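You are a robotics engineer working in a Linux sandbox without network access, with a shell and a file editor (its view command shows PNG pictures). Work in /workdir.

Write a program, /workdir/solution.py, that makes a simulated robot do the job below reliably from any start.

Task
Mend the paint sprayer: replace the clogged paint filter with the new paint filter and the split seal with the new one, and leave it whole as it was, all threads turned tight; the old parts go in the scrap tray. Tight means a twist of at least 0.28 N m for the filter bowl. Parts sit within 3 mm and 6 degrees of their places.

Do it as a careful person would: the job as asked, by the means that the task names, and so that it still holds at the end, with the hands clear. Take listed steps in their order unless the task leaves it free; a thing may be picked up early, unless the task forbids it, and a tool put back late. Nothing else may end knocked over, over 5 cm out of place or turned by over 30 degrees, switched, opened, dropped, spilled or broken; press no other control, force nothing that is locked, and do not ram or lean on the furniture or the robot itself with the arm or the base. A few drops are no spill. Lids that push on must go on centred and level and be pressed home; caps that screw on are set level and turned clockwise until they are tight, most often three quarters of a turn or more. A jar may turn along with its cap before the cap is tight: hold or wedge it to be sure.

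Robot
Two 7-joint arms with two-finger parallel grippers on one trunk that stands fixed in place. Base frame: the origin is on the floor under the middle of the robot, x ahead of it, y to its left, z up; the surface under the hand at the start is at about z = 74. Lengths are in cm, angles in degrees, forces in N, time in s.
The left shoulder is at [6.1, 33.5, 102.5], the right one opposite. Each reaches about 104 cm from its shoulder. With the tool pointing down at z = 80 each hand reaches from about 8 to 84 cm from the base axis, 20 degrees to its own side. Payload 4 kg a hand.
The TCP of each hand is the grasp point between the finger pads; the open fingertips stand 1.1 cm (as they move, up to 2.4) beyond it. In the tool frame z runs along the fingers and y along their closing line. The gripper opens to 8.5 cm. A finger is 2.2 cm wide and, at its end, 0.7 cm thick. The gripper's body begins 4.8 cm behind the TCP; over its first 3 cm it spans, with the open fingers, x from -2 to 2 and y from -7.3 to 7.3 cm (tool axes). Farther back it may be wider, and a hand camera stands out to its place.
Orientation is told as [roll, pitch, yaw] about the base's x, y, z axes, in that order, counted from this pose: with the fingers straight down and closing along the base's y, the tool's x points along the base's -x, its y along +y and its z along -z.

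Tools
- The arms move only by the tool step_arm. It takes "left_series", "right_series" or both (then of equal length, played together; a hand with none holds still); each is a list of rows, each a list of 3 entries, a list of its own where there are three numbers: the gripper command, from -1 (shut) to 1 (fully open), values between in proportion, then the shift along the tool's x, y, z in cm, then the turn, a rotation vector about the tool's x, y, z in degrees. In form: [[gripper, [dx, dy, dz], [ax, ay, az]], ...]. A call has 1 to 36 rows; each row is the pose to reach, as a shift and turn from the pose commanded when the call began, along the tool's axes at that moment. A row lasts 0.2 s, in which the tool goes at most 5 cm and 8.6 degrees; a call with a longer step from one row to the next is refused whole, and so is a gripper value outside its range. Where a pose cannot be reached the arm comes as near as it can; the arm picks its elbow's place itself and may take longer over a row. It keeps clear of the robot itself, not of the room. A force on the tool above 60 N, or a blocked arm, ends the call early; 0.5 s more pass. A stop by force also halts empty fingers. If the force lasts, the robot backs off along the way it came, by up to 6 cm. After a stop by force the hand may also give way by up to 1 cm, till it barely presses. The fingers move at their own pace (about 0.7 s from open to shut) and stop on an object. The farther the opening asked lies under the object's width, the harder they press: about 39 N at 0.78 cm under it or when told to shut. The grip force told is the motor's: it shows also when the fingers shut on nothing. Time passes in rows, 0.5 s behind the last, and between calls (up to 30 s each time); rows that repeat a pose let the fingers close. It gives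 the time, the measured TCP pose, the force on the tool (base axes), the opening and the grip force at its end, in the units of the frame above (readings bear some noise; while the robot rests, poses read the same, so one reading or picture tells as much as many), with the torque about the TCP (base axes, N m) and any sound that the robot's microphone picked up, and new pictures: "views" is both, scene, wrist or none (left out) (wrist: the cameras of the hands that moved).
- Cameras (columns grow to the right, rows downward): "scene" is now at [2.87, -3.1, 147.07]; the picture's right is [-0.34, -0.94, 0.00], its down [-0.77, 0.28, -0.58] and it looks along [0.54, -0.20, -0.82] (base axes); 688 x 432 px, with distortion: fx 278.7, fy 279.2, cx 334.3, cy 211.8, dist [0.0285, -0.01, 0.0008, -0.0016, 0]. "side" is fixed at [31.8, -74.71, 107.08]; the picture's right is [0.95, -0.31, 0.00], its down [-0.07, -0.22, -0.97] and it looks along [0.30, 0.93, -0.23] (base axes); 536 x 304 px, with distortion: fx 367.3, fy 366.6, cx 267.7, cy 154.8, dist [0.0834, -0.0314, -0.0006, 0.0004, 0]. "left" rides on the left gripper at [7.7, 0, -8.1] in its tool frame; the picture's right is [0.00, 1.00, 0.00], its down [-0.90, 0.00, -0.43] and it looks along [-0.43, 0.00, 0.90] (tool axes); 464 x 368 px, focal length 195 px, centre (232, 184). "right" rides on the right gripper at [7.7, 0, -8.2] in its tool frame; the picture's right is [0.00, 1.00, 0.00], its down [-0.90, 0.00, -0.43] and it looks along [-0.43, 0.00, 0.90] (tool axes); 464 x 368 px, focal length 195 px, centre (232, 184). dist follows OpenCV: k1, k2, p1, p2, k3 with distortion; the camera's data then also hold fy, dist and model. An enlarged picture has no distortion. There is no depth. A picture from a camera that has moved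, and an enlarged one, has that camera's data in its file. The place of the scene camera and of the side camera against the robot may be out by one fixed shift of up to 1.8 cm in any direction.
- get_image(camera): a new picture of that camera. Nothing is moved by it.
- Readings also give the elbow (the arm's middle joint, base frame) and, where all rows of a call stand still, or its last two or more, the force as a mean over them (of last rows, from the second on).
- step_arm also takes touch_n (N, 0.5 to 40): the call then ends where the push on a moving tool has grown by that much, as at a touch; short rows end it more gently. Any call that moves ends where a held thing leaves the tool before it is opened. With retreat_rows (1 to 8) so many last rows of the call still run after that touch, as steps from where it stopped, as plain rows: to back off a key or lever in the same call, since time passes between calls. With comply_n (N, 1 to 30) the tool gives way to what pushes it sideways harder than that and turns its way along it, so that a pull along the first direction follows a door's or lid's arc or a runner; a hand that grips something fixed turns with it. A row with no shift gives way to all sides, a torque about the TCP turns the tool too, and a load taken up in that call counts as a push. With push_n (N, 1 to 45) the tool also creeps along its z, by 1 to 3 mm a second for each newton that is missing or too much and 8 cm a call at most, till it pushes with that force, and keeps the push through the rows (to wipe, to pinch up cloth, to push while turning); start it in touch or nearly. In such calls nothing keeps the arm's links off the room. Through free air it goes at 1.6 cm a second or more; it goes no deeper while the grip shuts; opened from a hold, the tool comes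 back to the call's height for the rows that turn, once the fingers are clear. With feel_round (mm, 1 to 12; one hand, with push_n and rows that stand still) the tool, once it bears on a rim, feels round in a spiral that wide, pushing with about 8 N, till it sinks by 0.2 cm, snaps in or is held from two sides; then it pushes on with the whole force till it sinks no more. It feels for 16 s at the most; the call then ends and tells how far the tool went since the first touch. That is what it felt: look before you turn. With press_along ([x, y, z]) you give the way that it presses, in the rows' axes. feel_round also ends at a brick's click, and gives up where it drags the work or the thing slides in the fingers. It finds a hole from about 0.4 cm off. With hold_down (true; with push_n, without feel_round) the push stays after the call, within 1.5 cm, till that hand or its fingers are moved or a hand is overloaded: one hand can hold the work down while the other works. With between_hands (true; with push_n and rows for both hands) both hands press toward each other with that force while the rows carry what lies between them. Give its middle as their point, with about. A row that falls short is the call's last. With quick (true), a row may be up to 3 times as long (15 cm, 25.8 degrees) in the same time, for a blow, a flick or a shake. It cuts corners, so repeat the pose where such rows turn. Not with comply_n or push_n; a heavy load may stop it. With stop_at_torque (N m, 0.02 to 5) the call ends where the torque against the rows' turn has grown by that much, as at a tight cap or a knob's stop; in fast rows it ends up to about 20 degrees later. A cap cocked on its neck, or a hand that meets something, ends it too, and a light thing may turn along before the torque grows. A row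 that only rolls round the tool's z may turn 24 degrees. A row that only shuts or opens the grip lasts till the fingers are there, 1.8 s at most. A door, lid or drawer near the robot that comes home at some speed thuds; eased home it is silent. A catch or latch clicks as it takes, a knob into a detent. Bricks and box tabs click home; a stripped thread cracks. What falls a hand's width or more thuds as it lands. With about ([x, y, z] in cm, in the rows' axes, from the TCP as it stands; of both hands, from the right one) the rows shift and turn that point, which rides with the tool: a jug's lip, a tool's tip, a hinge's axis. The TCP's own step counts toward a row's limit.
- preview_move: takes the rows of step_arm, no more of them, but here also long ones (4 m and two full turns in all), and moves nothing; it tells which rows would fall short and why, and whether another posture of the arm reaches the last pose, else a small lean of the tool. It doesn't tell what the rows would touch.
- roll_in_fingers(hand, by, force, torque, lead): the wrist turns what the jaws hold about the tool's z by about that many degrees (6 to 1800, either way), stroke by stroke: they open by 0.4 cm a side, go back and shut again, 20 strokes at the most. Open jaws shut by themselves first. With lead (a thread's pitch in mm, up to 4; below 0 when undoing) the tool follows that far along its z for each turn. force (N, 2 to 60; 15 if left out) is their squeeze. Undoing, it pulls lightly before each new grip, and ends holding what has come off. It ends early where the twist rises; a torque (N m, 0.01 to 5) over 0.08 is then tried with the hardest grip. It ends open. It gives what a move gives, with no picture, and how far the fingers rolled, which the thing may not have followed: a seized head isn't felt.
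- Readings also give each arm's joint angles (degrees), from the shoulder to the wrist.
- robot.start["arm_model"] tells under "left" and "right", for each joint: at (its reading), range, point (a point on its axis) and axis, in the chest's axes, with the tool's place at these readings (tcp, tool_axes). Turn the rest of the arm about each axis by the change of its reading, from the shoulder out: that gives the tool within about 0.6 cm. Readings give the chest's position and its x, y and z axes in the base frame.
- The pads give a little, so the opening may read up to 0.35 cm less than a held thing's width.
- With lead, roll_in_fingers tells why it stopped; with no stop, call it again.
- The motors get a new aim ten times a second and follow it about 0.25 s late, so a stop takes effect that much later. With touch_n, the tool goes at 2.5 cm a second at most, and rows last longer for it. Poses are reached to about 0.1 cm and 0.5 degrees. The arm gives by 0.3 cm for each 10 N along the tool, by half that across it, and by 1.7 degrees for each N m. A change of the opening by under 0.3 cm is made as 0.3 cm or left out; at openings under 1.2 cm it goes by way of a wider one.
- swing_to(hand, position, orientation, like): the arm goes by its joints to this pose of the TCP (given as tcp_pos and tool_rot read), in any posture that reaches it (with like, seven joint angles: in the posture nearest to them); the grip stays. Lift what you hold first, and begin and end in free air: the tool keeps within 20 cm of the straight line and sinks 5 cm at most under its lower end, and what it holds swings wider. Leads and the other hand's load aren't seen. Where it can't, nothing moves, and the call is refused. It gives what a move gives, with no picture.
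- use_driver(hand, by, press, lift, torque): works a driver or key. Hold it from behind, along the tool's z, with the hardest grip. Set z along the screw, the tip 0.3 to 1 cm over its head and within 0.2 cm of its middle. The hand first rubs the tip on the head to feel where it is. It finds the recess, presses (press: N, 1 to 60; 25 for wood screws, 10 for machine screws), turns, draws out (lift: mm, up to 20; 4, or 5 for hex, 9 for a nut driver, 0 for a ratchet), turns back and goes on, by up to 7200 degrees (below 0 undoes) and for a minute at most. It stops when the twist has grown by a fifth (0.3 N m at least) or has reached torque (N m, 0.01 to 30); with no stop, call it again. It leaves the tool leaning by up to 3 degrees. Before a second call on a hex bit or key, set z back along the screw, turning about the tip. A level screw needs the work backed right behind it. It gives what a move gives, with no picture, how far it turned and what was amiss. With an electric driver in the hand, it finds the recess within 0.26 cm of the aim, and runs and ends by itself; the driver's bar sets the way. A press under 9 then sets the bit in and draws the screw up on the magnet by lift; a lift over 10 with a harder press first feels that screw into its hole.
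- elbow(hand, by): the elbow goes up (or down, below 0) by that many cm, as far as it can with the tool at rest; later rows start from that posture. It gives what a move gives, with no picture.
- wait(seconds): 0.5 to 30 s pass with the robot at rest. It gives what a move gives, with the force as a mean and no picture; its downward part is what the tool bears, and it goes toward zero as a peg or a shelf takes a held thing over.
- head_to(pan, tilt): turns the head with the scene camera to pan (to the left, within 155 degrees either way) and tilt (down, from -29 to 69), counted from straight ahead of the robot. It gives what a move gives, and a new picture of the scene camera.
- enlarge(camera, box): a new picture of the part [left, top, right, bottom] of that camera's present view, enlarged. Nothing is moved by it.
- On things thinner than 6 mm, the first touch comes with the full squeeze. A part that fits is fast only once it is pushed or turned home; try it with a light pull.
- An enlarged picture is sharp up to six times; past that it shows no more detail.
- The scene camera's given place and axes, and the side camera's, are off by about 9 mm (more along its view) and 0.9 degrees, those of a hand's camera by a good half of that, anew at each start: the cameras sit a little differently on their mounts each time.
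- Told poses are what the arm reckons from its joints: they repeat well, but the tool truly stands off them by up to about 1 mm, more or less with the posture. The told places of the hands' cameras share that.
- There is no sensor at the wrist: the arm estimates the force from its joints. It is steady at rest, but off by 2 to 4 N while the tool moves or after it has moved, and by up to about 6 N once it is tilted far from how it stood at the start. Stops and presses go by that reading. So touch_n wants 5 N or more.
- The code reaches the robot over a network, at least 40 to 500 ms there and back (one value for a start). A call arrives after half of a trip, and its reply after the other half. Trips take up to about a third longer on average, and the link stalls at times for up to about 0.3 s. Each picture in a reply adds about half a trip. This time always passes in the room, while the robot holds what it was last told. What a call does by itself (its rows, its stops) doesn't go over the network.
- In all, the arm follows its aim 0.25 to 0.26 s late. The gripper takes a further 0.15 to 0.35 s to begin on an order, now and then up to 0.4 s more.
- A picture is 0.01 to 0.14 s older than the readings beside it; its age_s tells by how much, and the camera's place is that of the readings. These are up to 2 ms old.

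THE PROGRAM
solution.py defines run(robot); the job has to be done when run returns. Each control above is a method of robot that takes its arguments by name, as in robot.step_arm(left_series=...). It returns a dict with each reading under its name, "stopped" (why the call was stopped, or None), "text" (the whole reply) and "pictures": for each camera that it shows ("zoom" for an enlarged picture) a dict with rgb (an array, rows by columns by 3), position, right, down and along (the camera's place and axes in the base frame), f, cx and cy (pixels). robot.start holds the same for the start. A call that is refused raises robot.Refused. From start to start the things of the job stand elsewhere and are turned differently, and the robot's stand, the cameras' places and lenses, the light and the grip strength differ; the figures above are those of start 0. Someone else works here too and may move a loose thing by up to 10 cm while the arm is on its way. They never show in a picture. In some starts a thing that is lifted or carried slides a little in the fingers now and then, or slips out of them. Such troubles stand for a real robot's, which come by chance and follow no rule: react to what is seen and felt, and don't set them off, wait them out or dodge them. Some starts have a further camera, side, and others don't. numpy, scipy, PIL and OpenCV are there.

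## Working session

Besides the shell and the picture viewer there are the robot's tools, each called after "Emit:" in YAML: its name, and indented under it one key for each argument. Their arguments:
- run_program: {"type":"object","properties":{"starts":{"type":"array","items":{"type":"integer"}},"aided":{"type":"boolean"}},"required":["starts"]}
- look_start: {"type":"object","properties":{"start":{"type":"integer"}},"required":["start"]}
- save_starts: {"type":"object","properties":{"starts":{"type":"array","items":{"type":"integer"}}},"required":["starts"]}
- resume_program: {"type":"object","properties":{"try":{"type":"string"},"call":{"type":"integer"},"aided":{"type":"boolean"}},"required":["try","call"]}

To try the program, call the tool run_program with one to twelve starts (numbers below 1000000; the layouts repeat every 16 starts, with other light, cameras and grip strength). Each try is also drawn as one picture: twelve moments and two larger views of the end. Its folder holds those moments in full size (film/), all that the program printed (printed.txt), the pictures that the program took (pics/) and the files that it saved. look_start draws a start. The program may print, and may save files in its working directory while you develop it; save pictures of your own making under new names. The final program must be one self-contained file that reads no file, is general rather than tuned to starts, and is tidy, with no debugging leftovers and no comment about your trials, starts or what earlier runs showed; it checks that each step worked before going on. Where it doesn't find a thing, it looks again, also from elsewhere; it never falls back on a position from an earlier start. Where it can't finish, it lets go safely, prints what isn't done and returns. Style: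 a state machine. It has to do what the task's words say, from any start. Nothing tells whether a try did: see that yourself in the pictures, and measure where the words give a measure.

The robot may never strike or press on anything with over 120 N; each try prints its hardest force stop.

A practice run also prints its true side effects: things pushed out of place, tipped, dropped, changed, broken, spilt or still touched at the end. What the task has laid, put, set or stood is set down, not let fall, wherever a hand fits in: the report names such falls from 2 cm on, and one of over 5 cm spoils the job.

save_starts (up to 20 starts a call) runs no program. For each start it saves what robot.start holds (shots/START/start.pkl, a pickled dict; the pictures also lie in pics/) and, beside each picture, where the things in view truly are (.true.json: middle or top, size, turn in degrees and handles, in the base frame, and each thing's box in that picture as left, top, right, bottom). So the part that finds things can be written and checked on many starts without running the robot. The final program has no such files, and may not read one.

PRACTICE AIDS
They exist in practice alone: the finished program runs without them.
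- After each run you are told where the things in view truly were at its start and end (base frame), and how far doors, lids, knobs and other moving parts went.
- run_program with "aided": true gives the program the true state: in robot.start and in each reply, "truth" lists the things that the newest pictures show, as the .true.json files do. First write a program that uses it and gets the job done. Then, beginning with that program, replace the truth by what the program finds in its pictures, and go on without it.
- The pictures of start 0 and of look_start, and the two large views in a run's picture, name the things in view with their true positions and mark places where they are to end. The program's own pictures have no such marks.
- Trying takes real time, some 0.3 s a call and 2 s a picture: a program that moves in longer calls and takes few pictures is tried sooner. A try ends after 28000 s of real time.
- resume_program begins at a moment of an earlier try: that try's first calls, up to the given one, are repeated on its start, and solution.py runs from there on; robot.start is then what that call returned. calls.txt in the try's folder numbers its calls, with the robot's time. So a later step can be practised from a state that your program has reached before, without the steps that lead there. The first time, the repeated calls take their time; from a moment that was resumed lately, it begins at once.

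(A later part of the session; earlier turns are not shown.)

```bash
cd /workdir; cat src/00_header.py src/10_geometry.py
```

```text
"""Mends the paint sprayer: a new filter and a new seal go under the filter bowl.

The job is a state machine (class Job). Things are found by their colour and measured by
fitting their outlines to the pictures of the hand cameras, whose mounts are calibrated first.
Grips and routes are chosen against a model of the bench. Lengths are in cm, angles in degrees.
"""
import collections
import copy
import functools
import itertools

import cv2
import numpy as np
from scipy.optimize import least_squares
from scipy.spatial.transform import Rotation

UP = np.array([0.0, 0.0, 1.0])
FINGERS_DOWN = np.diag([-1.0, 1.0, -1.0])
BENCH_Z = 74.0
TALLEST = 17.5                  # over the bench, nothing of the job stands higher in its place
UNKNOWN_HEIGHT = 28.0           # beside the job's things, others may stand this high
FARTHEST = 100.0                # from the robot's axis, nothing of the job stands farther
REST_PLACE, REST_HEADING = np.array([43.0, 46.0, 111.0]), 85.0       # of the left hand; the right one mirrors it
REST_JOINTS = [-19.0, 10.0, 0.0, 83.0, 0.0, 87.0, 114.0]
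MOUNT_SPREAD = np.array([0.5, 0.5, 0.8, 0.6, 0.6, 0.6])

# The sprayer, from the foot of its neck: x toward the motor's end, y toward the gearbox.
SPRAYER_BOXES = {
    "plate": ((-4.0, -3.7, 0.0), (4.0, 18.7, 0.8)),
    "motor plate": ((4.0, 7.4, 0.0), (19.2, 18.7, 0.8)),
    "manifold": ((-2.6, -2.6, 0.8), (2.6, 2.6, 4.6)),
    "outlet": ((-6.0, -0.9, 1.7), (-2.6, 0.9, 3.5)),
    "pipe": ((-1.3, 2.6, 0.8), (1.3, 10.5, 4.0)),
    "pump": ((-2.4, 10.5, 0.8), (2.4, 15.5, 7.0)),
    "gearbox": ((-3.0, 8.5, 6.7), (6.2, 18.0, 12.3)),
    "pedestal": ((3.0, 8.6, 0.8), (6.3, 17.5, 7.0)),
    "motor foot": ((6.2, 9.7, 0.8), (16.6, 16.4, 4.5)),
}
MOTOR = ((11.9, 13.05, 7.7), (1, 0, 0), 4.75, 11.4)                   # middle, axis, radius, length
GEARBOX_ROUNDING, GEARBOX_TOP = 1.3, 12.3
NECK_STEPS = ((2.1, 4.6, 6.2), (1.8, 6.2, 6.8), (1.45, 6.8, 7.7))     # radius, foot, top
NECK_TOP_RIMS = ((1.44, 7.66), (1.31, 7.68), (1.23, 7.54))            # radius, height
NECK_SIDE_RIMS = ((2.03, 6.17), (1.79, 6.76), (1.45, 6.8))
NECK_SEAT = 6.8                 # the seal and the filter stand at this height
NECK_TOP = 7.7
BOWL_HOME = 5.2                 # the height of the tight bowl's lower edge
THREAD_LENGTH = 0.8
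THREAD_PITCH_MM = 2
THREAD_DEGREES = 1440
TIGHT_TORQUE, LEAST_TORQUE = 0.5, 0.38          # N m; the second is for a weak grip

# The block on whose peg the new seal waits, from the peg's foot: x toward its empty socket.
BLOCK_BOX = ((-3.0, -3.0, 0.0), (10.0, 3.0, 1.2))
PEG_RADIUS, PEG_SHOULDER = 1.75, 2.4
SOCKET_AT, SOCKET_RADIUS, SOCKET_TOP = 6.75, 1.7, 2.5

TRAY_HALF, TRAY_WALL, TRAY_HEIGHT, TRAY_FLOOR = 6.5, 0.5, 3.0, 0.4
TRAY_BOX = ((-TRAY_HALF, -TRAY_HALF, 0.0), (TRAY_HALF, TRAY_HALF, TRAY_HEIGHT))

FILTER_RADIUS, FILTER_LENGTH, FILTER_CAP, FILTER_BEVEL = 1.18, 7.2, 1.1, 0.1
MESH_RADIUS, FILTER_BORE = 1.1, 0.67
SEAL_RADIUS, SEAL_THICKNESS, SEAL_OUTLINE = 2.06, 0.48, 0.4
BOWL_LENGTH, CAP_RADIUS, CAP_LENGTH, TUBE_RADIUS, COLLAR_RADIUS = 10.8, 2.49, 1.8, 2.25, 2.7
BOWL_LYING = 2.6                # the height of its middle when it lies
BOWL_STEPS = ((2.5, 0.15, 1.8), (2.25, 1.8, 8.7), (2.7, 8.7, 10.8))   # radius, from and to depth under the top
CAP_RIMS = ((2.2, 0.0), (2.5, 0.3), (2.5, 1.8))                       # radius, depth under the top
COLLAR_RIMS = ((2.25, 8.6), (2.7, 8.77), (2.7, 10.8))
MOUTH_RIMS = ((2.7, 0.0), (2.15, 0.0))                                # of the bowl when it is upside down

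FULL_OPENING = 8.5
PAD_HALF_WIDTH = 1.1
FINGER_ROOM, TIGHT_ROOM = 1.6, 0.8              # the fingers open this much wider than a part
SQUEEZE = 0.9                   # and are told to shut this much narrower
HOVER = 4.5                     # from this far above its place a part is looked at
BOWL_RISE = 9.5                 # lifted by this much, the bowl is clear of the filter
SEAL_RELEASE = 1.05             # over the bench, a seal's middle is brought this low before the fingers feel on
FIT_NUDGES = ((0, 0), (0, 0), (1, 0), (-1, 0), (0, 1), (0, -1))

# The ways to grip each part: (cost, slant, distance from the fingertips, and perhaps depth under its top).
SEAL_GRIPS = [(0, 0, 0.6), (0.6, 12, 0.55), (1, -12, 0.55), (2, 22, 0.5), (2.5, -22, 0.5), (30, 0, 0.1)]
GRIPS = {
    "bowl": [(0, 0, 1.4)],
    "old seal": SEAL_GRIPS,
    "new seal": SEAL_GRIPS,
    "new filter": [(0, 0, 1.2), (0.3, 12, 1.2), (0.8, -15, 1.2), (2, -30, 1.2), (4, -45, 1.0), (5, -45, 0.35),
                   (8, 45, 0.35)],
    "old filter": [(0, 45, 0.35), (0.5, -45, 0.35), (0, 0, 1.2), (0.5, 20, 1.2), (0.5, -20, 1.2), (1, 0, 0.9),
                   (0, 90, 0.8), (0, -90, 0.8), (1, 70, 0.5), (1, -70, 0.5), (3, 90, 0.25), (3, -90, 0.25)],
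}
TIPPING_GRIPS = [(0, 45, 1.2, 5.2), (0.5, -45, 1.2, 5.2)]     # for standing up a bowl that lies
SPARE_GRIPS = {                 # for bringing a part out of an awkward place; by an end, the bowl may swing
    "bowl": [(extra + swing * abs(np.sin(np.radians(slant))) + (slant < 0) / 2, slant, bite, depth)
             for extra, bite in ((0, 1.2), (3, 0.5))
             for depth, swing, least, most in ((1.3, 5, 0, 120), (5.2, 0, 45, 135), (9.7, 25, 60, 180))
             for slant in range(-most, most + 1, 15) if abs(slant) >= least],
    "filter": [(extra, slant, bite, depth) for extra, bite in ((0, 0.8), (3, 0.25))
               for slant in range(-90, 91, 15) for depth in (1.3, FILTER_LENGTH / 2)],
    "seal": [(abs(slant) / 10, slant, 0.1) for slant in (0, 12, -12)] + SEAL_GRIPS,
}
OLD_PARTS = ("old filter", "old seal")
STEP_TRIES = 5                  # a state is entered this often at most, but for these:
MORE_TRIES = {"decide": 150, "recover": 20, "look_over": 20, "find_part": 70, "bring_out": 12}

HUES = {                        # from, to (degrees), least saturation, least brightness
    "red": (335, 370, 0.33, 35),
    "green": (105, 180, 0.13, 25),
    "blue": (203, 245, 0.40, 30),
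}
LEAST_STEP = {"orange": 0.015, "red": 0.015, "green": 0.008, "blue": 0.015, "pale": 0.05, "dark": 0.05, "colour": 0.04}
LEAST_CONTRAST = {"orange": 0.035, "pale": 0.15, "dark": 0.15}
PART_LAYERS = {"new seal": "orange", "old seal": "dark", "new filter": "blue", "old filter": "pale", "bowl": "colour"}


class Setback(Exception):
    """A step did not work out; it may be tried again."""


class Awkward(Setback):
    """No hand can take a part to its goal from where it is."""


# ---------------------------------------------------------------- geometry

def unit(v):
    v = np.asarray(v, float)
    return v / np.maximum(np.linalg.norm(v, axis=-1, keepdims=True), 1e-12)


def turn(vector_deg):
    return Rotation.from_rotvec(np.asarray(vector_deg, float), degrees=True).as_matrix()


def turn_of(matrix):
    return Rotation.from_matrix(matrix).as_rotvec(degrees=True)


def angle_between(a, b):
    return float(np.degrees(np.arccos(np.clip(np.dot(unit(a), unit(b)), -1, 1))))


def least_turn(a, b):
    """The smallest rotation that takes direction a to direction b."""
    return turn(unit(np.cross(a, b)) * angle_between(a, b))


def frame_about(axis):
    """A rotation whose z is the given axis."""
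    axis = unit(axis)
    if axis[2] < -0.99:
        return least_turn(-UP, axis) @ FINGERS_DOWN
    return least_turn(UP, axis)


def flat_distance(a, b):
    return float(np.hypot(a[0] - b[0], a[1] - b[1]))


def at_height(point, z):
    return np.array([point[0], point[1], z], float)


class Pose:
    """A place and an orientation."""

    def __init__(self, p, R):
        self.p, self.R = np.array(p, float), np.array(R, float)

    def to_world(self, points):
        return np.asarray(points, float) @ self.R.T + self.p

    def to_local(self, points):
        return (np.asarray(points, float) - self.p) @ self.R

    def shifted(self, by):
        return Pose(self.p + by, self.R)

    def toward(self, other, share):
        return Pose(self.p + share * (other.p - self.p),
                    self.R @ turn(share * turn_of(self.R.T @ other.R)))

    def carrying(self, other):
        """The pose that other, given in this frame, has outside it."""
        return Pose(self.to_world(other.p), self.R @ other.R)

    def inverse(self):
        return Pose(-self.p @ self.R, self.R.T)


def level_pose(place, heading):
    return Pose(place, turn(UP * heading))


def heading_of(direction):
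    return float(np.degrees(np.arctan2(direction[1], direction[0])))


def wrapped(angle):
    return (angle + 180.0) % 360.0 - 180.0


class Box:
    def __init__(self, name, pose, low, high):
        low, high = np.array(low, float), np.array(high, float)
        self.name, self.half = name, (high - low) / 2
        self.pose = Pose(pose.to_world((low + high) / 2), pose.R)

    def distance(self, points):
        over = np.abs(self.pose.to_local(points)) - self.half
        return np.linalg.norm(np.maximum(over, 0), axis=-1) + np.minimum(over.max(-1), 0)

    def top(self):
        return self.pose.p[2] + np.abs(self.pose.R[2]) @ self.half

    def surface(self, spacing):
        ticks = [np.linspace(-h, h, int(np.ceil(2 * h / spacing)) + 1) for h in self.half]
        grid = np.array(list(itertools.product(*ticks)))
        return self.pose.to_world(grid[np.isclose(np.abs(grid), self.half).any(1)])


class Cylinder:
    def __init__(self, name, centre, axis, radius, length):
        self.name, self.centre, self.axis = name, np.array(centre, float), unit(axis)
        self.radius, self.length = radius, length

    def distance(self, points):
        offset = points - self.centre
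        along = offset @ self.axis
        wide = np.sqrt(np.maximum(np.sum(offset * offset, -1) - along ** 2, 0)) - self.radius
        long = np.abs(along) - self.length / 2
        return np.hypot(np.maximum(wide, 0), np.maximum(long, 0)) + np.minimum(np.maximum(wide, long), 0)

    def top(self):
        rise = min(abs(self.axis[2]), 1.0)
        return self.centre[2] + rise * self.length / 2 + np.sqrt(1 - rise ** 2) * self.radius

    def end(self, sign):
        return self.centre + sign * self.axis * self.length / 2

    def placed(self, centre, axis=UP):
        return Cylinder(self.name, centre, axis, self.radius, self.length)

    def carried(self, pose):
        """The cylinder, given in the pose's frame, as it stands outside it."""
        return self.placed(pose.to_world(self.centre), pose.R @ self.axis)

    def surface(self, spacing):
        levels = np.linspace(-0.5, 0.5, int(np.ceil(self.length / spacing)) + 1) * self.length
        count = max(8, int(2 * np.pi * self.radius / spacing))
        return np.concatenate([rim(self.centre + h * self.axis, self.axis, self.radius, count)[0] for h in levels])


def rim(centre, axis, radius, count=72):
    """Points of a circle, and their outward directions."""
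    angles = np.linspace(0, 2 * np.pi, count, endpoint=False)
    out = np.column_stack([np.cos(angles), np.sin(angles), np.zeros(count)]) @ frame_about(axis).T
    return centre + radius * out, out


def in_sight(eye, points, solids, spare=0.35):
    """Which points the eye sees past the solids; the last bit of each ray is spared."""
    rays = points - eye
    lengths = np.linalg.norm(rays, axis=-1, keepdims=True)
    gone = np.full_like(lengths, 2.6)
    clear = np.ones(lengths.shape, bool)
    for _ in range(70 if solids else 0):
        live = (clear & (gone < lengths - spare))[..., 0]
        if not live.any():
            break
        here = eye + rays[live] / lengths[live] * gone[live]
        room = np.min([solid.distance(here) for solid in solids], axis=0)[:, None]
        clear[live] = room > 0
        gone[live] += np.maximum(room, 0.2)
    return clear[..., 0]
```

```bash
cd /workdir; cat src/30_arm.py
```

```text
# ---------------------------------------------------------------- the arms

def fingertip(opening):
    """How far the fingertips stand beyond the TCP."""
    swing = -0.094 + opening / 11.43
    return 5.715 * np.sqrt(1 - swing ** 2) - 3.24


def width_of(load):
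    """How wide a part, given in the tool's frame, is where the fingers hold it."""
    if load.name != "bowl":
        return 2 * load.radius
    depth = load.end(1) @ load.axis
    return 2 * (CAP_RADIUS if depth < 3.2 else TUBE_RADIUS if depth < 7.6 else COLLAR_RADIUS)


def may_swing(load):
    """Whether a load is heavy and held off its balance."""
    return load.name == "bowl" and abs(load.centre[0]) > 2.0


def swings(load, angles):
    """The load as it would sit after swinging by each of the angles about the fingers' closing line."""
    pads = UP * (fingertip(width_of(load)) - 1.0)
    pivot = load.centre + load.axis * np.dot(pads - load.centre, load.axis)
    turns = [turn([0, angle, 0]) for angle in angles]
    return [load.placed(pivot + R @ (load.centre - pivot), R @ load.axis) for R in turns]


def hand_boxes(pose, opening):
    """The hand and the wrist as boxes."""
    half, tip = opening / 2, fingertip(opening)
    spans = [((-2.0, -4.0, -8.0), (2.0, 4.0, -4.8)),
             ((-3.7, -3.7, -16.0), (3.7, 3.7, -7.8)),
             ((-4.4, -4.4, -35.0), (4.4, 4.4, -16.0)),
             ((-5.5, -2.0, -11.8), (-3.0, 2.0, -7.4)),
             ((3.5, -4.7, -16.5), (8.2, 4.7, -13.2)),
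             ((3.5, -1.0, -12.5), (7.0, 1.0, -9.0)),
             ((6.2, -2.2, -10.8), (9.8, 2.2, -7.4))]
    fingers = [(PAD_HALF_WIDTH, half, half + 0.7, tip - 3.75, tip),
               (0.8, half + 0.7, half + 1.3, tip - 3.75, tip - 1.0),
               (1.6, half + 0.3, half + 2.3, tip - 5.0, tip - 3.4),
               (2.0, half * 0.5, half + 3.1, -4.8, tip - 4.6),
               (1.6, 3.0, 6.0 + 0.15 * opening, -9.5 + 0.3 * (FULL_OPENING - opening), -4.2)]
    for x, inner, outer, back, front in fingers:
        spans += [((-x, inner, back), (x, outer, front)), ((-x, -outer, back), (x, -inner, front))]
    return [Box("hand", pose, low, high) for low, high in spans]


@functools.lru_cache(maxsize=None)
def hand_points(tenths):
    """Points over the hand in its own frame, at an opening given in mm."""
    boxes = hand_boxes(Pose(np.zeros(3), np.eye(3)), tenths / 10)
    return np.concatenate([box.surface(1.1 if box.half.max() < 2.1 else 2.2 if box.half.max() < 5 else 4.4)
                           for box in boxes])


def split_attitude(R):
    """A tool orientation as its lean from straight down (a level rotation vector) and its heading."""
    lean = least_turn(-UP, R[:, 2])
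    return turn_of(lean), heading_of(-(lean.T @ R)[:, 0])


def attitude(lean, heading):
    return turn(lean) @ turn(UP * heading) @ FINGERS_DOWN


def straight(start, goal, step=3.5, degrees=7.5):
    """The poses of a straight move."""
    count = max(np.linalg.norm(goal.p - start.p) / step, np.linalg.norm(turn_of(start.R.T @ goal.R)) / degrees)
    count = max(int(np.ceil(count)), 1)
    return [start.toward(goal, i / count) for i in range(1, count + 1)]


class Arm:
    """One arm with its hand and camera."""

    def __init__(self, robot, side):
        self.robot, self.side = robot, side
        self.outward = 1.0 if side == "left" else -1.0
        start = robot.start
        model = start["arm_model"][side]
        chest = Pose(start["chest position"], np.array(start["chest axes"]).T)
        joints = chest.to_world(model["point"])
        self.shoulder = joints[1]
        self.upper, self.fore = np.linalg.norm(joints[3] - joints[1]), np.linalg.norm(joints[5] - joints[3])
        self.wrist_length = np.linalg.norm(chest.to_world(model["tcp"]) - joints[5])
        self.grip = 1.0
        still = {side + "_series": [[self.grip, [0, 0, 0], [0, 0, 0]]]}
        self.lens = dict(self.read(robot.step_arm(**still, views="wrist"))["pictures"][side])
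        self.camera = self.pose.inverse().carrying(View(self.lens).told)
        self.mount = np.zeros(6)
        self.load = None
        self.rest = Pose(REST_PLACE * [1, self.outward, 1], attitude(np.zeros(3), REST_HEADING * self.outward))

    def read(self, reply):
        self.pose = Pose(reply[self.side + "_tcp_pos"],
                         Rotation.from_euler("xyz", reply[self.side + "_tool_rot"], degrees=True).as_matrix()
                         @ FINGERS_DOWN)
        self.opening = reply[self.side + "_opening"]
        self.force = np.array(reply[self.side + "_contact_force"])
        self.torque = np.array(reply[self.side + "_wrist_torque"])
        self.joints = reply[self.side + "_joint angles"]
        self.roll = self.outward * self.joints[6]
        return reply

    # -- what the arm can reach

    def posture(self, pose):
        """Spare length of the arm, bend of the wrist, roll of the hand and twist of the forearm at a pose."""
        tool_z = pose.R[:, 2]
        span = pose.p - self.wrist_length * tool_z - self.shoulder
        length, longest = np.linalg.norm(span), self.upper + self.fore
        along = span / length
        usable = min(length, longest - 0.01)
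        foot = (self.upper ** 2 - self.fore ** 2 + usable ** 2) / (2 * usable)
        side = unit(np.cross(UP, along))
        bulge = unit(np.cross(along, side) + 0.18 * self.outward * side)
        forearm = unit(usable * along - foot * along - np.sqrt(max(self.upper ** 2 - foot ** 2, 0)) * bulge)
        hinge = np.cross(forearm, tool_z)
        return (longest - length, angle_between(forearm, tool_z), wrapped(270 - heading_of(hinge @ pose.R)),
                angle_between(hinge, np.cross(bulge, along)))

    def strain(self, pose):
        """Nought for an easy pose, infinite for one that is out of reach."""
        spare, bend, roll, twist = self.posture(pose)
        if spare < 1.2 or not 22 < bend < 111 or abs(roll) > 156 or twist > 115:
            return np.inf
        return (0.2 * max(4.0 - spare, 0) ** 2 + 0.015 * max(9.0 - spare, 0) ** 2
                + 0.005 * max(bend - 98, 38 - bend, 0) ** 2 + 0.001 * max(abs(roll) - 120, 0) ** 2
                + 0.003 * max(twist - 80, 0) ** 2)

    def drawn_in(self, pose, spare=2.0):
        """The pose, moved level toward the shoulder as far as the arm's length and the wrist's bend need."""
        span = pose.p - self.wrist_length * pose.R[:, 2] - self.shoulder
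        widest = np.sqrt(max((self.upper + self.fore - spare) ** 2 - span[2] ** 2, 1.0))
        level = at_height(span, 0)
        for back in max(np.linalg.norm(level) - widest, 0) + np.arange(0, 10, 0.5):
            near = pose.shifted(-unit(level) * back)
            if self.posture(near)[1] < 112:
                break
        return near

    def eye(self, pose):
        return pose.carrying(self.camera).to_world(self.mount[:3])

    # -- moving

    def follow(self, poses, hold=1, **options):
        """Plays the poses; gives the reason for an early stop, or None."""
        poses = list(poses)
        while poses:
            start, rows = self.pose, []
            for pose in poses[:36 - hold]:
                turned = turn_of(start.R.T @ pose.R)
                if rows and np.linalg.norm(turned) > 160:
                    break
                rows.append([self.grip, start.to_local(pose.p).tolist(), turned.tolist()])
            poses = poses[len(rows):]
            reply = self.read(self.robot.step_arm(**{self.side + "_series": rows + rows[-1:] * hold},
                                                  views="none", **options))
            if reply["stopped"]:
                return reply["stopped"]
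            if "out of reach" in reply["text"] and np.linalg.norm(start.to_world(rows[-1][1]) - self.pose.p) > 0.6:
                return "the way is out of reach"
        return None

    def go(self, poses, **options):
        stop = self.follow(poses, **options)
        if stop:
            raise Setback(f"the {self.side} hand was stopped: {stop}")

    def shift(self, by, step=2.5, **options):
        self.go(straight(self.pose, self.pose.shifted(by), step), **options)

    def settle(self, goal, within=0.02):
        """Trims the pose in free air till it reads as the goal."""
        for _ in range(4):
            if (np.linalg.norm(goal.p - self.pose.p) < within
                    and np.linalg.norm(turn_of(self.pose.R.T @ goal.R)) < 10 * within):
                return
            self.go(straight(self.pose, goal, 1.5))

    def feel(self, by, newtons=6.0, step=0.15):
        """Moves gently till a touch; tells whether there was one."""
        return self.follow(straight(self.pose, self.pose.shifted(by), step), touch_n=newtons) is not None

    def feel_round(self, millimetres):
        """Presses lightly down and feels in a spiral for the way in."""
        self.follow([self.pose], hold=2, push_n=8, feel_round=millimetres, press_along=(-UP @ self.pose.R).tolist())

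    def roll_part(self, degrees, **options):
        """Turns the threaded part between the fingers; gives how far they rolled, and why they stopped."""
        reply = self.read(self.robot.roll_in_fingers(hand=self.side, by=degrees, force=30,
                                                     lead=THREAD_PITCH_MM * int(np.sign(degrees)), **options))
        self.grip = min(self.opening / FULL_OPENING * 2 - 1, 1.0)
        return abs(reply["fingers rolled"]), reply["stopped"] or ""

    def set_opening(self, width):
        self.grip = float(np.clip(width / FULL_OPENING * 2 - 1, -1, 1))
        self.follow([self.pose], hold=2)

    def holding(self):
        """Whether there is a load between the fingers."""
        return self.load is not None and -0.6 < self.opening - width_of(self.load) < 0.4

    def check_hold(self):
        if self.load is not None and not self.holding():
            raise Setback(f"the {self.load.name} is not in the fingers")

    def unwind(self):
        """At rest, takes up the usual posture if the joints stand far from it."""
        if np.abs(np.subtract(self.joints, REST_JOINTS)).max() > 70:
            log('UNWIND',self.side,self.joints)
            self.swing_to_rest()

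    def swing_to_rest(self):
        angles = Rotation.from_matrix(self.rest.R @ FINGERS_DOWN).as_euler("xyz", degrees=True)
        self.read(self.robot.swing_to(hand=self.side, position=self.rest.p.tolist(), orientation=angles.tolist(),
                                      like=REST_JOINTS))

    # -- looking

    def look(self, points=None, past_load=True):
        """A picture from the hand's camera, enlarged on the points if there are any."""
        if points is None:
            picture = self.robot.get_image(camera=self.side)["pictures"][self.side]
        else:
            whole = View(self.lens)
            whole.told = self.pose.carrying(self.camera)
            whole.remount(self.mount)
            picture = enlarged(self.robot, self.side, whole, points)
        view = View(picture, self.mount)
        view.tool = view.told.carrying(self.camera.inverse())
        view.blockers = hand_boxes(view.tool, self.opening)
        if past_load and self.load is not None:
            view.blockers.append(self.load.carried(view.tool))
        return view


def enlarged(robot, camera, whole, points):
    height, width = whole.rgb.shape[:2]
    pixels, size = whole.project(points), np.array([width, height])
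    half = np.clip((pixels.max(0) - pixels.min(0)) / 2, size / 12, size / 2)
    middle = np.clip((pixels.max(0) + pixels.min(0)) / 2, half, size - half)
    box = [int(v) for v in np.concatenate([middle - half, middle + half])]
    return robot.enlarge(camera=camera, box=box)["pictures"]["zoom"]


def ball(centre, radius):
    return centre + radius * np.vstack([np.eye(3), -np.eye(3)])
```

```bash
cd /workdir; cat src/40_bench.py
```

```text
# ---------------------------------------------------------------- the bench

def filter_at(name, centre, axis=UP):
    return Cylinder(name, centre, axis, FILTER_RADIUS, FILTER_LENGTH)


def seal_at(name, centre, axis=UP):
    return Cylinder(name, centre, axis, SEAL_RADIUS, SEAL_THICKNESS)


def bowl_at(centre, axis=UP):
    return Cylinder("bowl", centre, axis, CAP_RADIUS, BOWL_LENGTH)


def post(name, foot, radius, low, high):
    return Cylinder(name, foot + UP * (low + high) / 2, UP, radius, high - low)


class Bench:
    """What is known of the things on the bench."""

    def __init__(self):
        self.sprayer = self.block = self.tray = self.front = None
        self.parts = {}
        self.missing = {}           # for each part whose place is in doubt, where to look first
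        self.snags = []             # poses in which a hand has met something unforeseen
        self.clear_ground()

    def neck(self, height):
        return self.sprayer.p + UP * height

    def gearbox_top(self):
        return at_height(self.sprayer.to_world(np.mean(SPRAYER_BOXES["gearbox"], axis=0)), BENCH_Z + GEARBOX_TOP)

    def home(self, name, foot=None):
        """A part as it sits in the whole sprayer, whose neck has its foot there."""
        foot = self.sprayer.p if foot is None else foot
        if name == "bowl":
            return bowl_at(foot + UP * (BOWL_HOME + BOWL_LENGTH / 2))
        if "filter" in name:
            return filter_at(name, foot + UP * (NECK_SEAT + FILTER_LENGTH / 2))
        return seal_at(name, foot + UP * (NECK_SEAT + SEAL_THICKNESS / 2))

    def on_neck(self, part):
        return flat_distance(part.centre, self.sprayer.p) < 1.5 and part.axis[2] > 0.8

    def at_home(self, part):
        home = self.home(part.name).centre
        return (flat_distance(part.centre, home) < 0.5 and abs(part.centre[2] - home[2]) < 0.45
                and angle_between(part.axis, UP) < 7)

    def askew(self, part):
        """Whether a part leans on something, so that it neither stands nor lies."""
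        return 0.01 < abs(part.axis[2]) < 0.999 and not self.on_neck(part)

    def in_tray(self, point):
        return self.tray is not None and np.abs(self.tray.to_local(point)[:2]).max() < TRAY_HALF - TRAY_WALL

    def movable(self):
        """The names of the tall parts that can be taken out of a hand's way."""
        return [name for name, part in self.parts.items()
                if "seal" not in name and (name == "old filter" or not self.on_neck(part))]

    def without(self, name):
        """The bench as it would be with a part taken away."""
        bench = copy.copy(self)
        bench.parts = {other: part for other, part in self.parts.items() if other != name}
        return bench

    def level_under(self, point):
        """The height of the level that lies under a point."""
        tops = [box.top() for box in self.solids() if isinstance(box, Box) and box.top() < point[2] + 0.3
                and box.distance(at_height(point, box.top() - 0.05)) < 0]
        return max(tops + [BENCH_Z + TRAY_FLOOR * self.in_tray(point)])

    def record(self, part, eye=None):
        """Notes a part's place, set square on what bears it if it stands or lies very nearly so.

        A part that was seen from an eye well above it is kept on its line of sight."""
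        upright = part.axis[2] > 0.5
        axis = UP if upright else unit(at_height(part.axis, 0))
        over = part.centre[2] - self.level_under(part.centre) - (part.length / 2 if upright else part.radius)
        if angle_between(axis, part.axis) < 7 and -2.0 < over < 0.7 and not self.on_neck(part):
            sight = UP if eye is None or angle_between(eye - part.centre, UP) > 55 else eye - part.centre
            part = part.placed(part.centre - over * sight / sight[2], axis)
        self.parts[part.name] = part
        self.missing.pop(part.name, None)

    def doubt(self, name, *places):
        """Has a part looked for again, first where it was last known and at these places."""
        last = [self.parts.pop(name).centre] if name in self.parts else []
        self.missing[name] = last + list(places) + self.missing.get(name, [])

    def solids(self, without=()):
        solids = [Box("bench", level_pose(UP * BENCH_Z, 0), (-200, -200, -20), (200, 200, 0))]
        if self.sprayer is not None:
            solids += [Box(name, self.sprayer, low, high) for name, (low, high) in SPRAYER_BOXES.items()]
            solids += [post("neck", self.sprayer.p, *step) for step in NECK_STEPS]
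            solids.append(Cylinder("motor", *MOTOR).carried(self.sprayer))
        if self.block is not None:
            solids += [Box("block", self.block, *BLOCK_BOX),
                       post("peg", self.block.p, PEG_RADIUS, 0, PEG_SHOULDER + SEAL_THICKNESS),
                       post("socket", self.block.to_world([SOCKET_AT, 0, 0]), SOCKET_RADIUS, 0, SOCKET_TOP)]
        if self.tray is not None:
            solids += [Box("tray", Pose(self.tray.p, self.tray.R @ turn(UP * side)),
                           (TRAY_HALF - TRAY_WALL, -TRAY_HALF, 0), (TRAY_HALF, TRAY_HALF, TRAY_HEIGHT))
                       for side in (0, 90, 180, 270)]
        return [solid for solid in solids + list(self.parts.values()) if solid.name not in without]

    def cruising_height(self):
        """A height that clears everything on the bench."""
        unseen = TALLEST if self.sprayer is None or self.missing else 0.0
        if "bowl" in self.missing:
            unseen = GEARBOX_TOP + BOWL_LENGTH
        return max(max(solid.top() for solid in self.solids()) + 2.5, BENCH_Z + unseen + 1.5)

    def claim(self, points):
        """Widens the ground that the job's things are known to cover."""
        self.ground = np.concatenate([self.ground, np.atleast_2d(points)[:, :2]])

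    def outside(self, points, before=0.0):
        """How far points lie beyond that ground, with a strip before it added."""
        corners = np.concatenate([self.ground, self.ground - [before, 0.0]]).astype(np.float32)
        corners = cv2.convexHull(corners, clockwise=False)[:, 0].astype(float)
        sides = unit(np.roll(corners, -1, 0) - corners)
        normals = np.column_stack([sides[:, 1], -sides[:, 0]])
        return (points[..., :2] @ normals.T - np.sum(corners * normals, 1)).max(-1)

    def clear_ground(self):
        self.ground = np.zeros((0, 2))


# ---------------------------------------------------------------- planning

def body_of(opening, load=None):
    """Points over the hand and what it holds, wherever that may swing, in the tool's frame."""
    loads = [] if load is None else swings(load, range(-90, 91, 30)) if may_swing(load) else [load]
    return np.concatenate([hand_points(int(round(opening * 10)))] + [load.surface(1.0) for load in loads])


def raised(pose, body, height):
    return pose.shifted(UP * max(height - pose.to_world(body)[:, 2].min(), 0))


def subdivided(corners):
    return [pose for start, goal in zip(corners, corners[1:]) for pose in straight(start, goal)]


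def load_for(part, slant, bite, depth=1.3):
    """The part in the tool's frame when it is gripped at a depth under its top, bite from the fingertips.

    With a slant above nought the hand leans so that its camera is on the upper side."""
    axis = np.array([np.sin(np.radians(slant)), 0, -np.cos(np.radians(slant))])
    centre = UP * (fingertip(2 * part.radius) - bite) - axis * (part.length / 2 - depth) * (depth < part.length)
    return Cylinder(part.name, centre, axis, part.radius, part.length)


def way_out(pose):
    """The direction, as near to upward as can be, in which open fingers slide off a part."""
    return unit(UP - pose.R[:, 1] * pose.R[2, 1])


def aligned(pose, load, target):
    """The nearest pose that has the load where the target is."""
    R = least_turn(pose.R @ load.axis, target.axis) @ pose.R
    return Pose(target.centre - R @ load.centre, R)


def holding_poses(load, target, step):
    """Each (cost, pose) round the target's axis that has the load there, with the fingers pointing downward.

    Round a part that lies, the fingers had best be level with each other."""
    closing = unit([0, 1, 0] - load.axis * load.axis[1])
    in_tool = np.column_stack([np.cross(closing, load.axis), closing, load.axis])
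    frame = turn(UP * heading_of(target.axis)) @ turn([0, angle_between(UP, target.axis), 0])
    turns = [frame @ turn(UP * spin) @ in_tool.T for spin in range(0, 360, step)]
    return [(12 * abs(R[2, 1]), Pose(target.centre - R @ load.centre, R)) for R in turns if R[2, 2] < -0.5]


class Planner:
    """Weighs poses and routes against the bench; for a cramped place, more finely and with less room to spare."""

    def __init__(self, bench, cramped=False):
        self.bench = bench
        self.finger_room, self.spin_step = (TIGHT_ROOM, 5) if cramped else (FINGER_ROOM, 15)

    def risk(self, poses, body, without=()):
        """Nought where the body stays well clear at all the poses, infinite where it touches."""
        points = np.concatenate([pose.to_world(body) for pose in poses])
        unknown = np.minimum(self.bench.outside(points, 14.0), BENCH_Z + UNKNOWN_HEIGHT - points[:, 2]).max()
        risk = 0.1 * max(unknown - 3.0, 0) ** 2
        solids = self.bench.solids(without)
        points = points[points[:, 2] < max(solid.top() for solid in solids) + 2]
        for solid in solids if len(points) else ():
            room = solid.distance(points).min()
            if room < 0.05:
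                return np.inf
            risk += max(2.0 - room, 0) ** 2 / (room + 0.1)
        return risk

    def climb(self, arm, pose, body, height=None):
        """The poses from this one up till the body is above a height, or else the cruising height."""
        rise = raised(pose, body, height or self.bench.cruising_height()).p[2] - pose.p[2]
        return [pose] + [arm.drawn_in(pose.shifted(UP * h), min(2.0, arm.posture(pose)[0]))
                         for h in np.linspace(0, rise, int(np.ceil(rise / 2.8)) + 1)[1:]]

    def sweep(self, arm, start, goal, body, height):
        """Poses from start to goal that keep the body above a height; the hand rolls the way that its wrist allows."""
        (lean0, heading0), (lean1, heading1) = split_attitude(start.R), split_attitude(goal.R)
        spare = min(2.0, arm.posture(start)[0], arm.posture(goal)[0])
        short, best = wrapped(heading1 - heading0), None
        for swing in (short, short - 360 * np.sign(short)):
            count = np.ceil(max(np.linalg.norm(goal.p - start.p) / 3.2,
                                np.hypot(swing, np.linalg.norm(lean1 - lean0)) / 6.5, 1))
            poses = [Pose(start.p + s * (goal.p - start.p), attitude(lean0 + s * (lean1 - lean0), heading0 + s * swing))
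                     for s in np.linspace(0, 1, int(count) + 1)]
            poses[1:-1] = [arm.drawn_in(raised(pose, body, height), spare) for pose in poses[1:-1]]
            rolls = np.unwrap([arm.roll] + [arm.posture(pose)[2] for pose in poses], period=360)
            if best is None or abs(rolls[-1]) < best[0] - 20:
                best = abs(rolls[-1]), poses
        return best[1]

    def route(self, arm, goal):
        """Up, across and down; but straight to a near goal, and low with a load, if the way is free."""
        body, cruising = body_of(arm.opening, arm.load), self.bench.cruising_height()
        heights = [BENCH_Z] if np.linalg.norm(goal.p - arm.pose.p) < 8 else []
        if arm.load is not None:
            heights += list(np.arange(BENCH_Z + HOVER - 0.5, cruising - 1.0, 2.0))
        for height in heights + [cruising]:
            up, down = self.climb(arm, arm.pose, body, height), self.climb(arm, goal, body, height)[::-1]
            across = self.sweep(arm, up[-1], down[0], body, height)
            checked = across + [pose.toward(then, 0.5) for pose, then in zip(across, across[1:])]
            if height == cruising or self.risk(checked, body) < self.risk([up[-1], down[0]], body) + 0.2 < np.inf:
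                return subdivided(up[:-1] + across + down[1:])

    def effort(self, arm, pose):
        """A small cost for the way to a pose."""
        return 0.01 * np.linalg.norm(pose.p - arm.pose.p) + 0.002 * abs(arm.posture(pose)[2] - arm.roll)

    def best_pose(self, arm, load, targets, rise, limit=np.inf):
        """The (cost, pose, target) that is best for taking or leaving the load at one of the (cost, target)s.

        The hand comes and goes straight down and up by rise."""
        width, best = width_of(load), (limit, None, None)
        hand = np.concatenate([body_of(width)[::2], body_of(width + self.finger_room)])
        laden = body_of(width, load)
        options = [(cost + roll + arm.strain(pose) + arm.strain(pose.shifted(UP * rise)) + self.effort(arm, pose),
                    pose, target)
                   for cost, target in targets for roll, pose in holding_poses(load, target, self.spin_step)]
        for cost, pose, target in sorted(options, key=lambda option: option[0]):
            if cost >= best[0]:
                break
            cost += self.risk([pose, pose.shifted(way_out(pose) * 2.0)], hand, [load.name])
            cost += 10 * sum(flat_distance(pose.p, snag.p) < 7 and angle_between(pose.R[:, 2], snag.R[:, 2]) < 20
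                             for snag in self.bench.snags)
            if cost < best[0]:
                climb = self.climb(arm, pose.shifted(UP * rise), laden)
                cost += 0.5 * self.risk(climb, hand[::2], [load.name])
                best = min(best, (cost, pose, target), key=lambda option: option[0])
        return best

    def best_grip(self, arms, part, grips, targets, rises):
        """The (arm, load, pose, part) that is best for taking the part to one of the targets, or None.

        rises are for the taking and the leaving. A filter that lies may be taken by either end."""
        ends = [part] + ([part.placed(part.centre, -part.axis)] if "filter" in part.name and part.axis[2] < 0.5 else [])
        least, best = np.inf, None
        for (cost, *grip), arm in itertools.product(sorted(grips), arms):
            load = load_for(part, *grip)
            taking, pose, end = self.best_pose(arm, load, [(cost, end) for end in ends], rises[0], least)
            if pose is not None:
                leaving, there, _ = self.best_pose(arm, load, targets, rises[1], least - taking)
                if there is not None:
                    least, best = taking + leaving, (arm, load, pose, end)
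        return best

    def handy(self, arms, targets, grips):
        """The targets from which a hand can take the part up again in one of the grips, with that cost added."""
        rated = []
        for cost, target in targets:
            least = np.inf
            for (extra, *grip), arm in itertools.product(sorted(grips), arms):
                least = self.best_pose(arm, load_for(target, *grip), [(cost + extra, target)], HOVER, least)[0]
            rated += [(least, target)] if least < np.inf else []
        return rated

    def viewpoints(self, arm, point, radius, eyes):
        """Each (cost, pose, eye's number) that puts the camera at one of the eyes with a free view round the point."""
        body, found = body_of(arm.opening, arm.load), []
        lowest = self.bench.cruising_height()
        leans = [np.zeros(3)] + [size * turn(UP * way)[0] for size in (14, 28) for way in range(0, 360, 60)]
        for lean, heading in itertools.product(leans, range(0, 360, 30)):
            R = attitude(lean, heading)
            hang = (body @ R[2]).min()
            for k, eye in enumerate(eyes):
                pose = Pose(eye - R @ arm.camera.to_world(arm.mount[:3]), R)
                x, y, z = (point - eye) @ R
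                wide = np.degrees(radius / np.linalg.norm(point - eye))
                if (pose.p[2] + hang > lowest and -15 + wide < np.degrees(np.arctan2(-x, z)) < 30 - wide
                        and abs(np.degrees(np.arctan2(y, z))) < 42 - wide):
                    cost = arm.strain(pose)
                    if cost < np.inf:
                        found.append((cost + self.risk([pose], body[::3]), pose, k))
        return found

    def eyes_over(self, point, radius, slopes):
        """Places for a camera, above a point and aside from it by these slopes."""
        height = max(self.bench.cruising_height() + 13.5 - point[2], 2.9 * radius)
        return [point + height * (UP + slope * turn(UP * way)[0])
                for slope in slopes for way in (range(0, 360, 60) if slope else (0,))]

    def calibration_poses(self, arm, point, count=6):
        """Views of a point that tell the most about the camera's mount, in the order of the wrist's roll."""
        options = self.viewpoints(arm, point, 3.0, self.eyes_over(point, 3.0, (0, 0.3, 0.6)))
        options = [(cost, pose) for cost, pose, _ in options if cost < 2.0]
        if len(options) < count:
            return []

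        def swayed(seen):
            return np.hstack([-np.eye(3), np.radians(np.cross(np.eye(3), seen))])

        lessons = []
        for _, pose in options:
            camera = pose.carrying(arm.camera)
            x, y, z = seen = camera.to_local(point)
            lens = np.array([[1, 0, -x / z], [0, 1, -y / z], [0, 0, 0.25]]) / 0.04
            slopes = lens @ np.hstack([swayed(seen), camera.R.T])
            lessons.append(slopes.T @ slopes)
        wanted = np.vstack([swayed(arm.camera.to_local([0, 0, depth])) for depth in (0, 8, 20)])
        known, chosen = np.diag(np.concatenate([MOUNT_SPREAD, [3.0, 3.0, 0.1]]) ** -2), []
        for _ in range(count):
            doubt = np.einsum("ij,njk,ik->n", wanted, np.linalg.inv(known + np.array(lessons))[:, :6, :6], wanted)
            best = int(np.argmin(np.log(doubt) + 0.03 * np.array([cost for cost, _ in options])))
            known = known + lessons.pop(best)
            chosen.append(options.pop(best)[1])
        return sorted(chosen, key=lambda pose: abs(arm.posture(pose)[2] - 180 * np.sign(arm.roll)))
```

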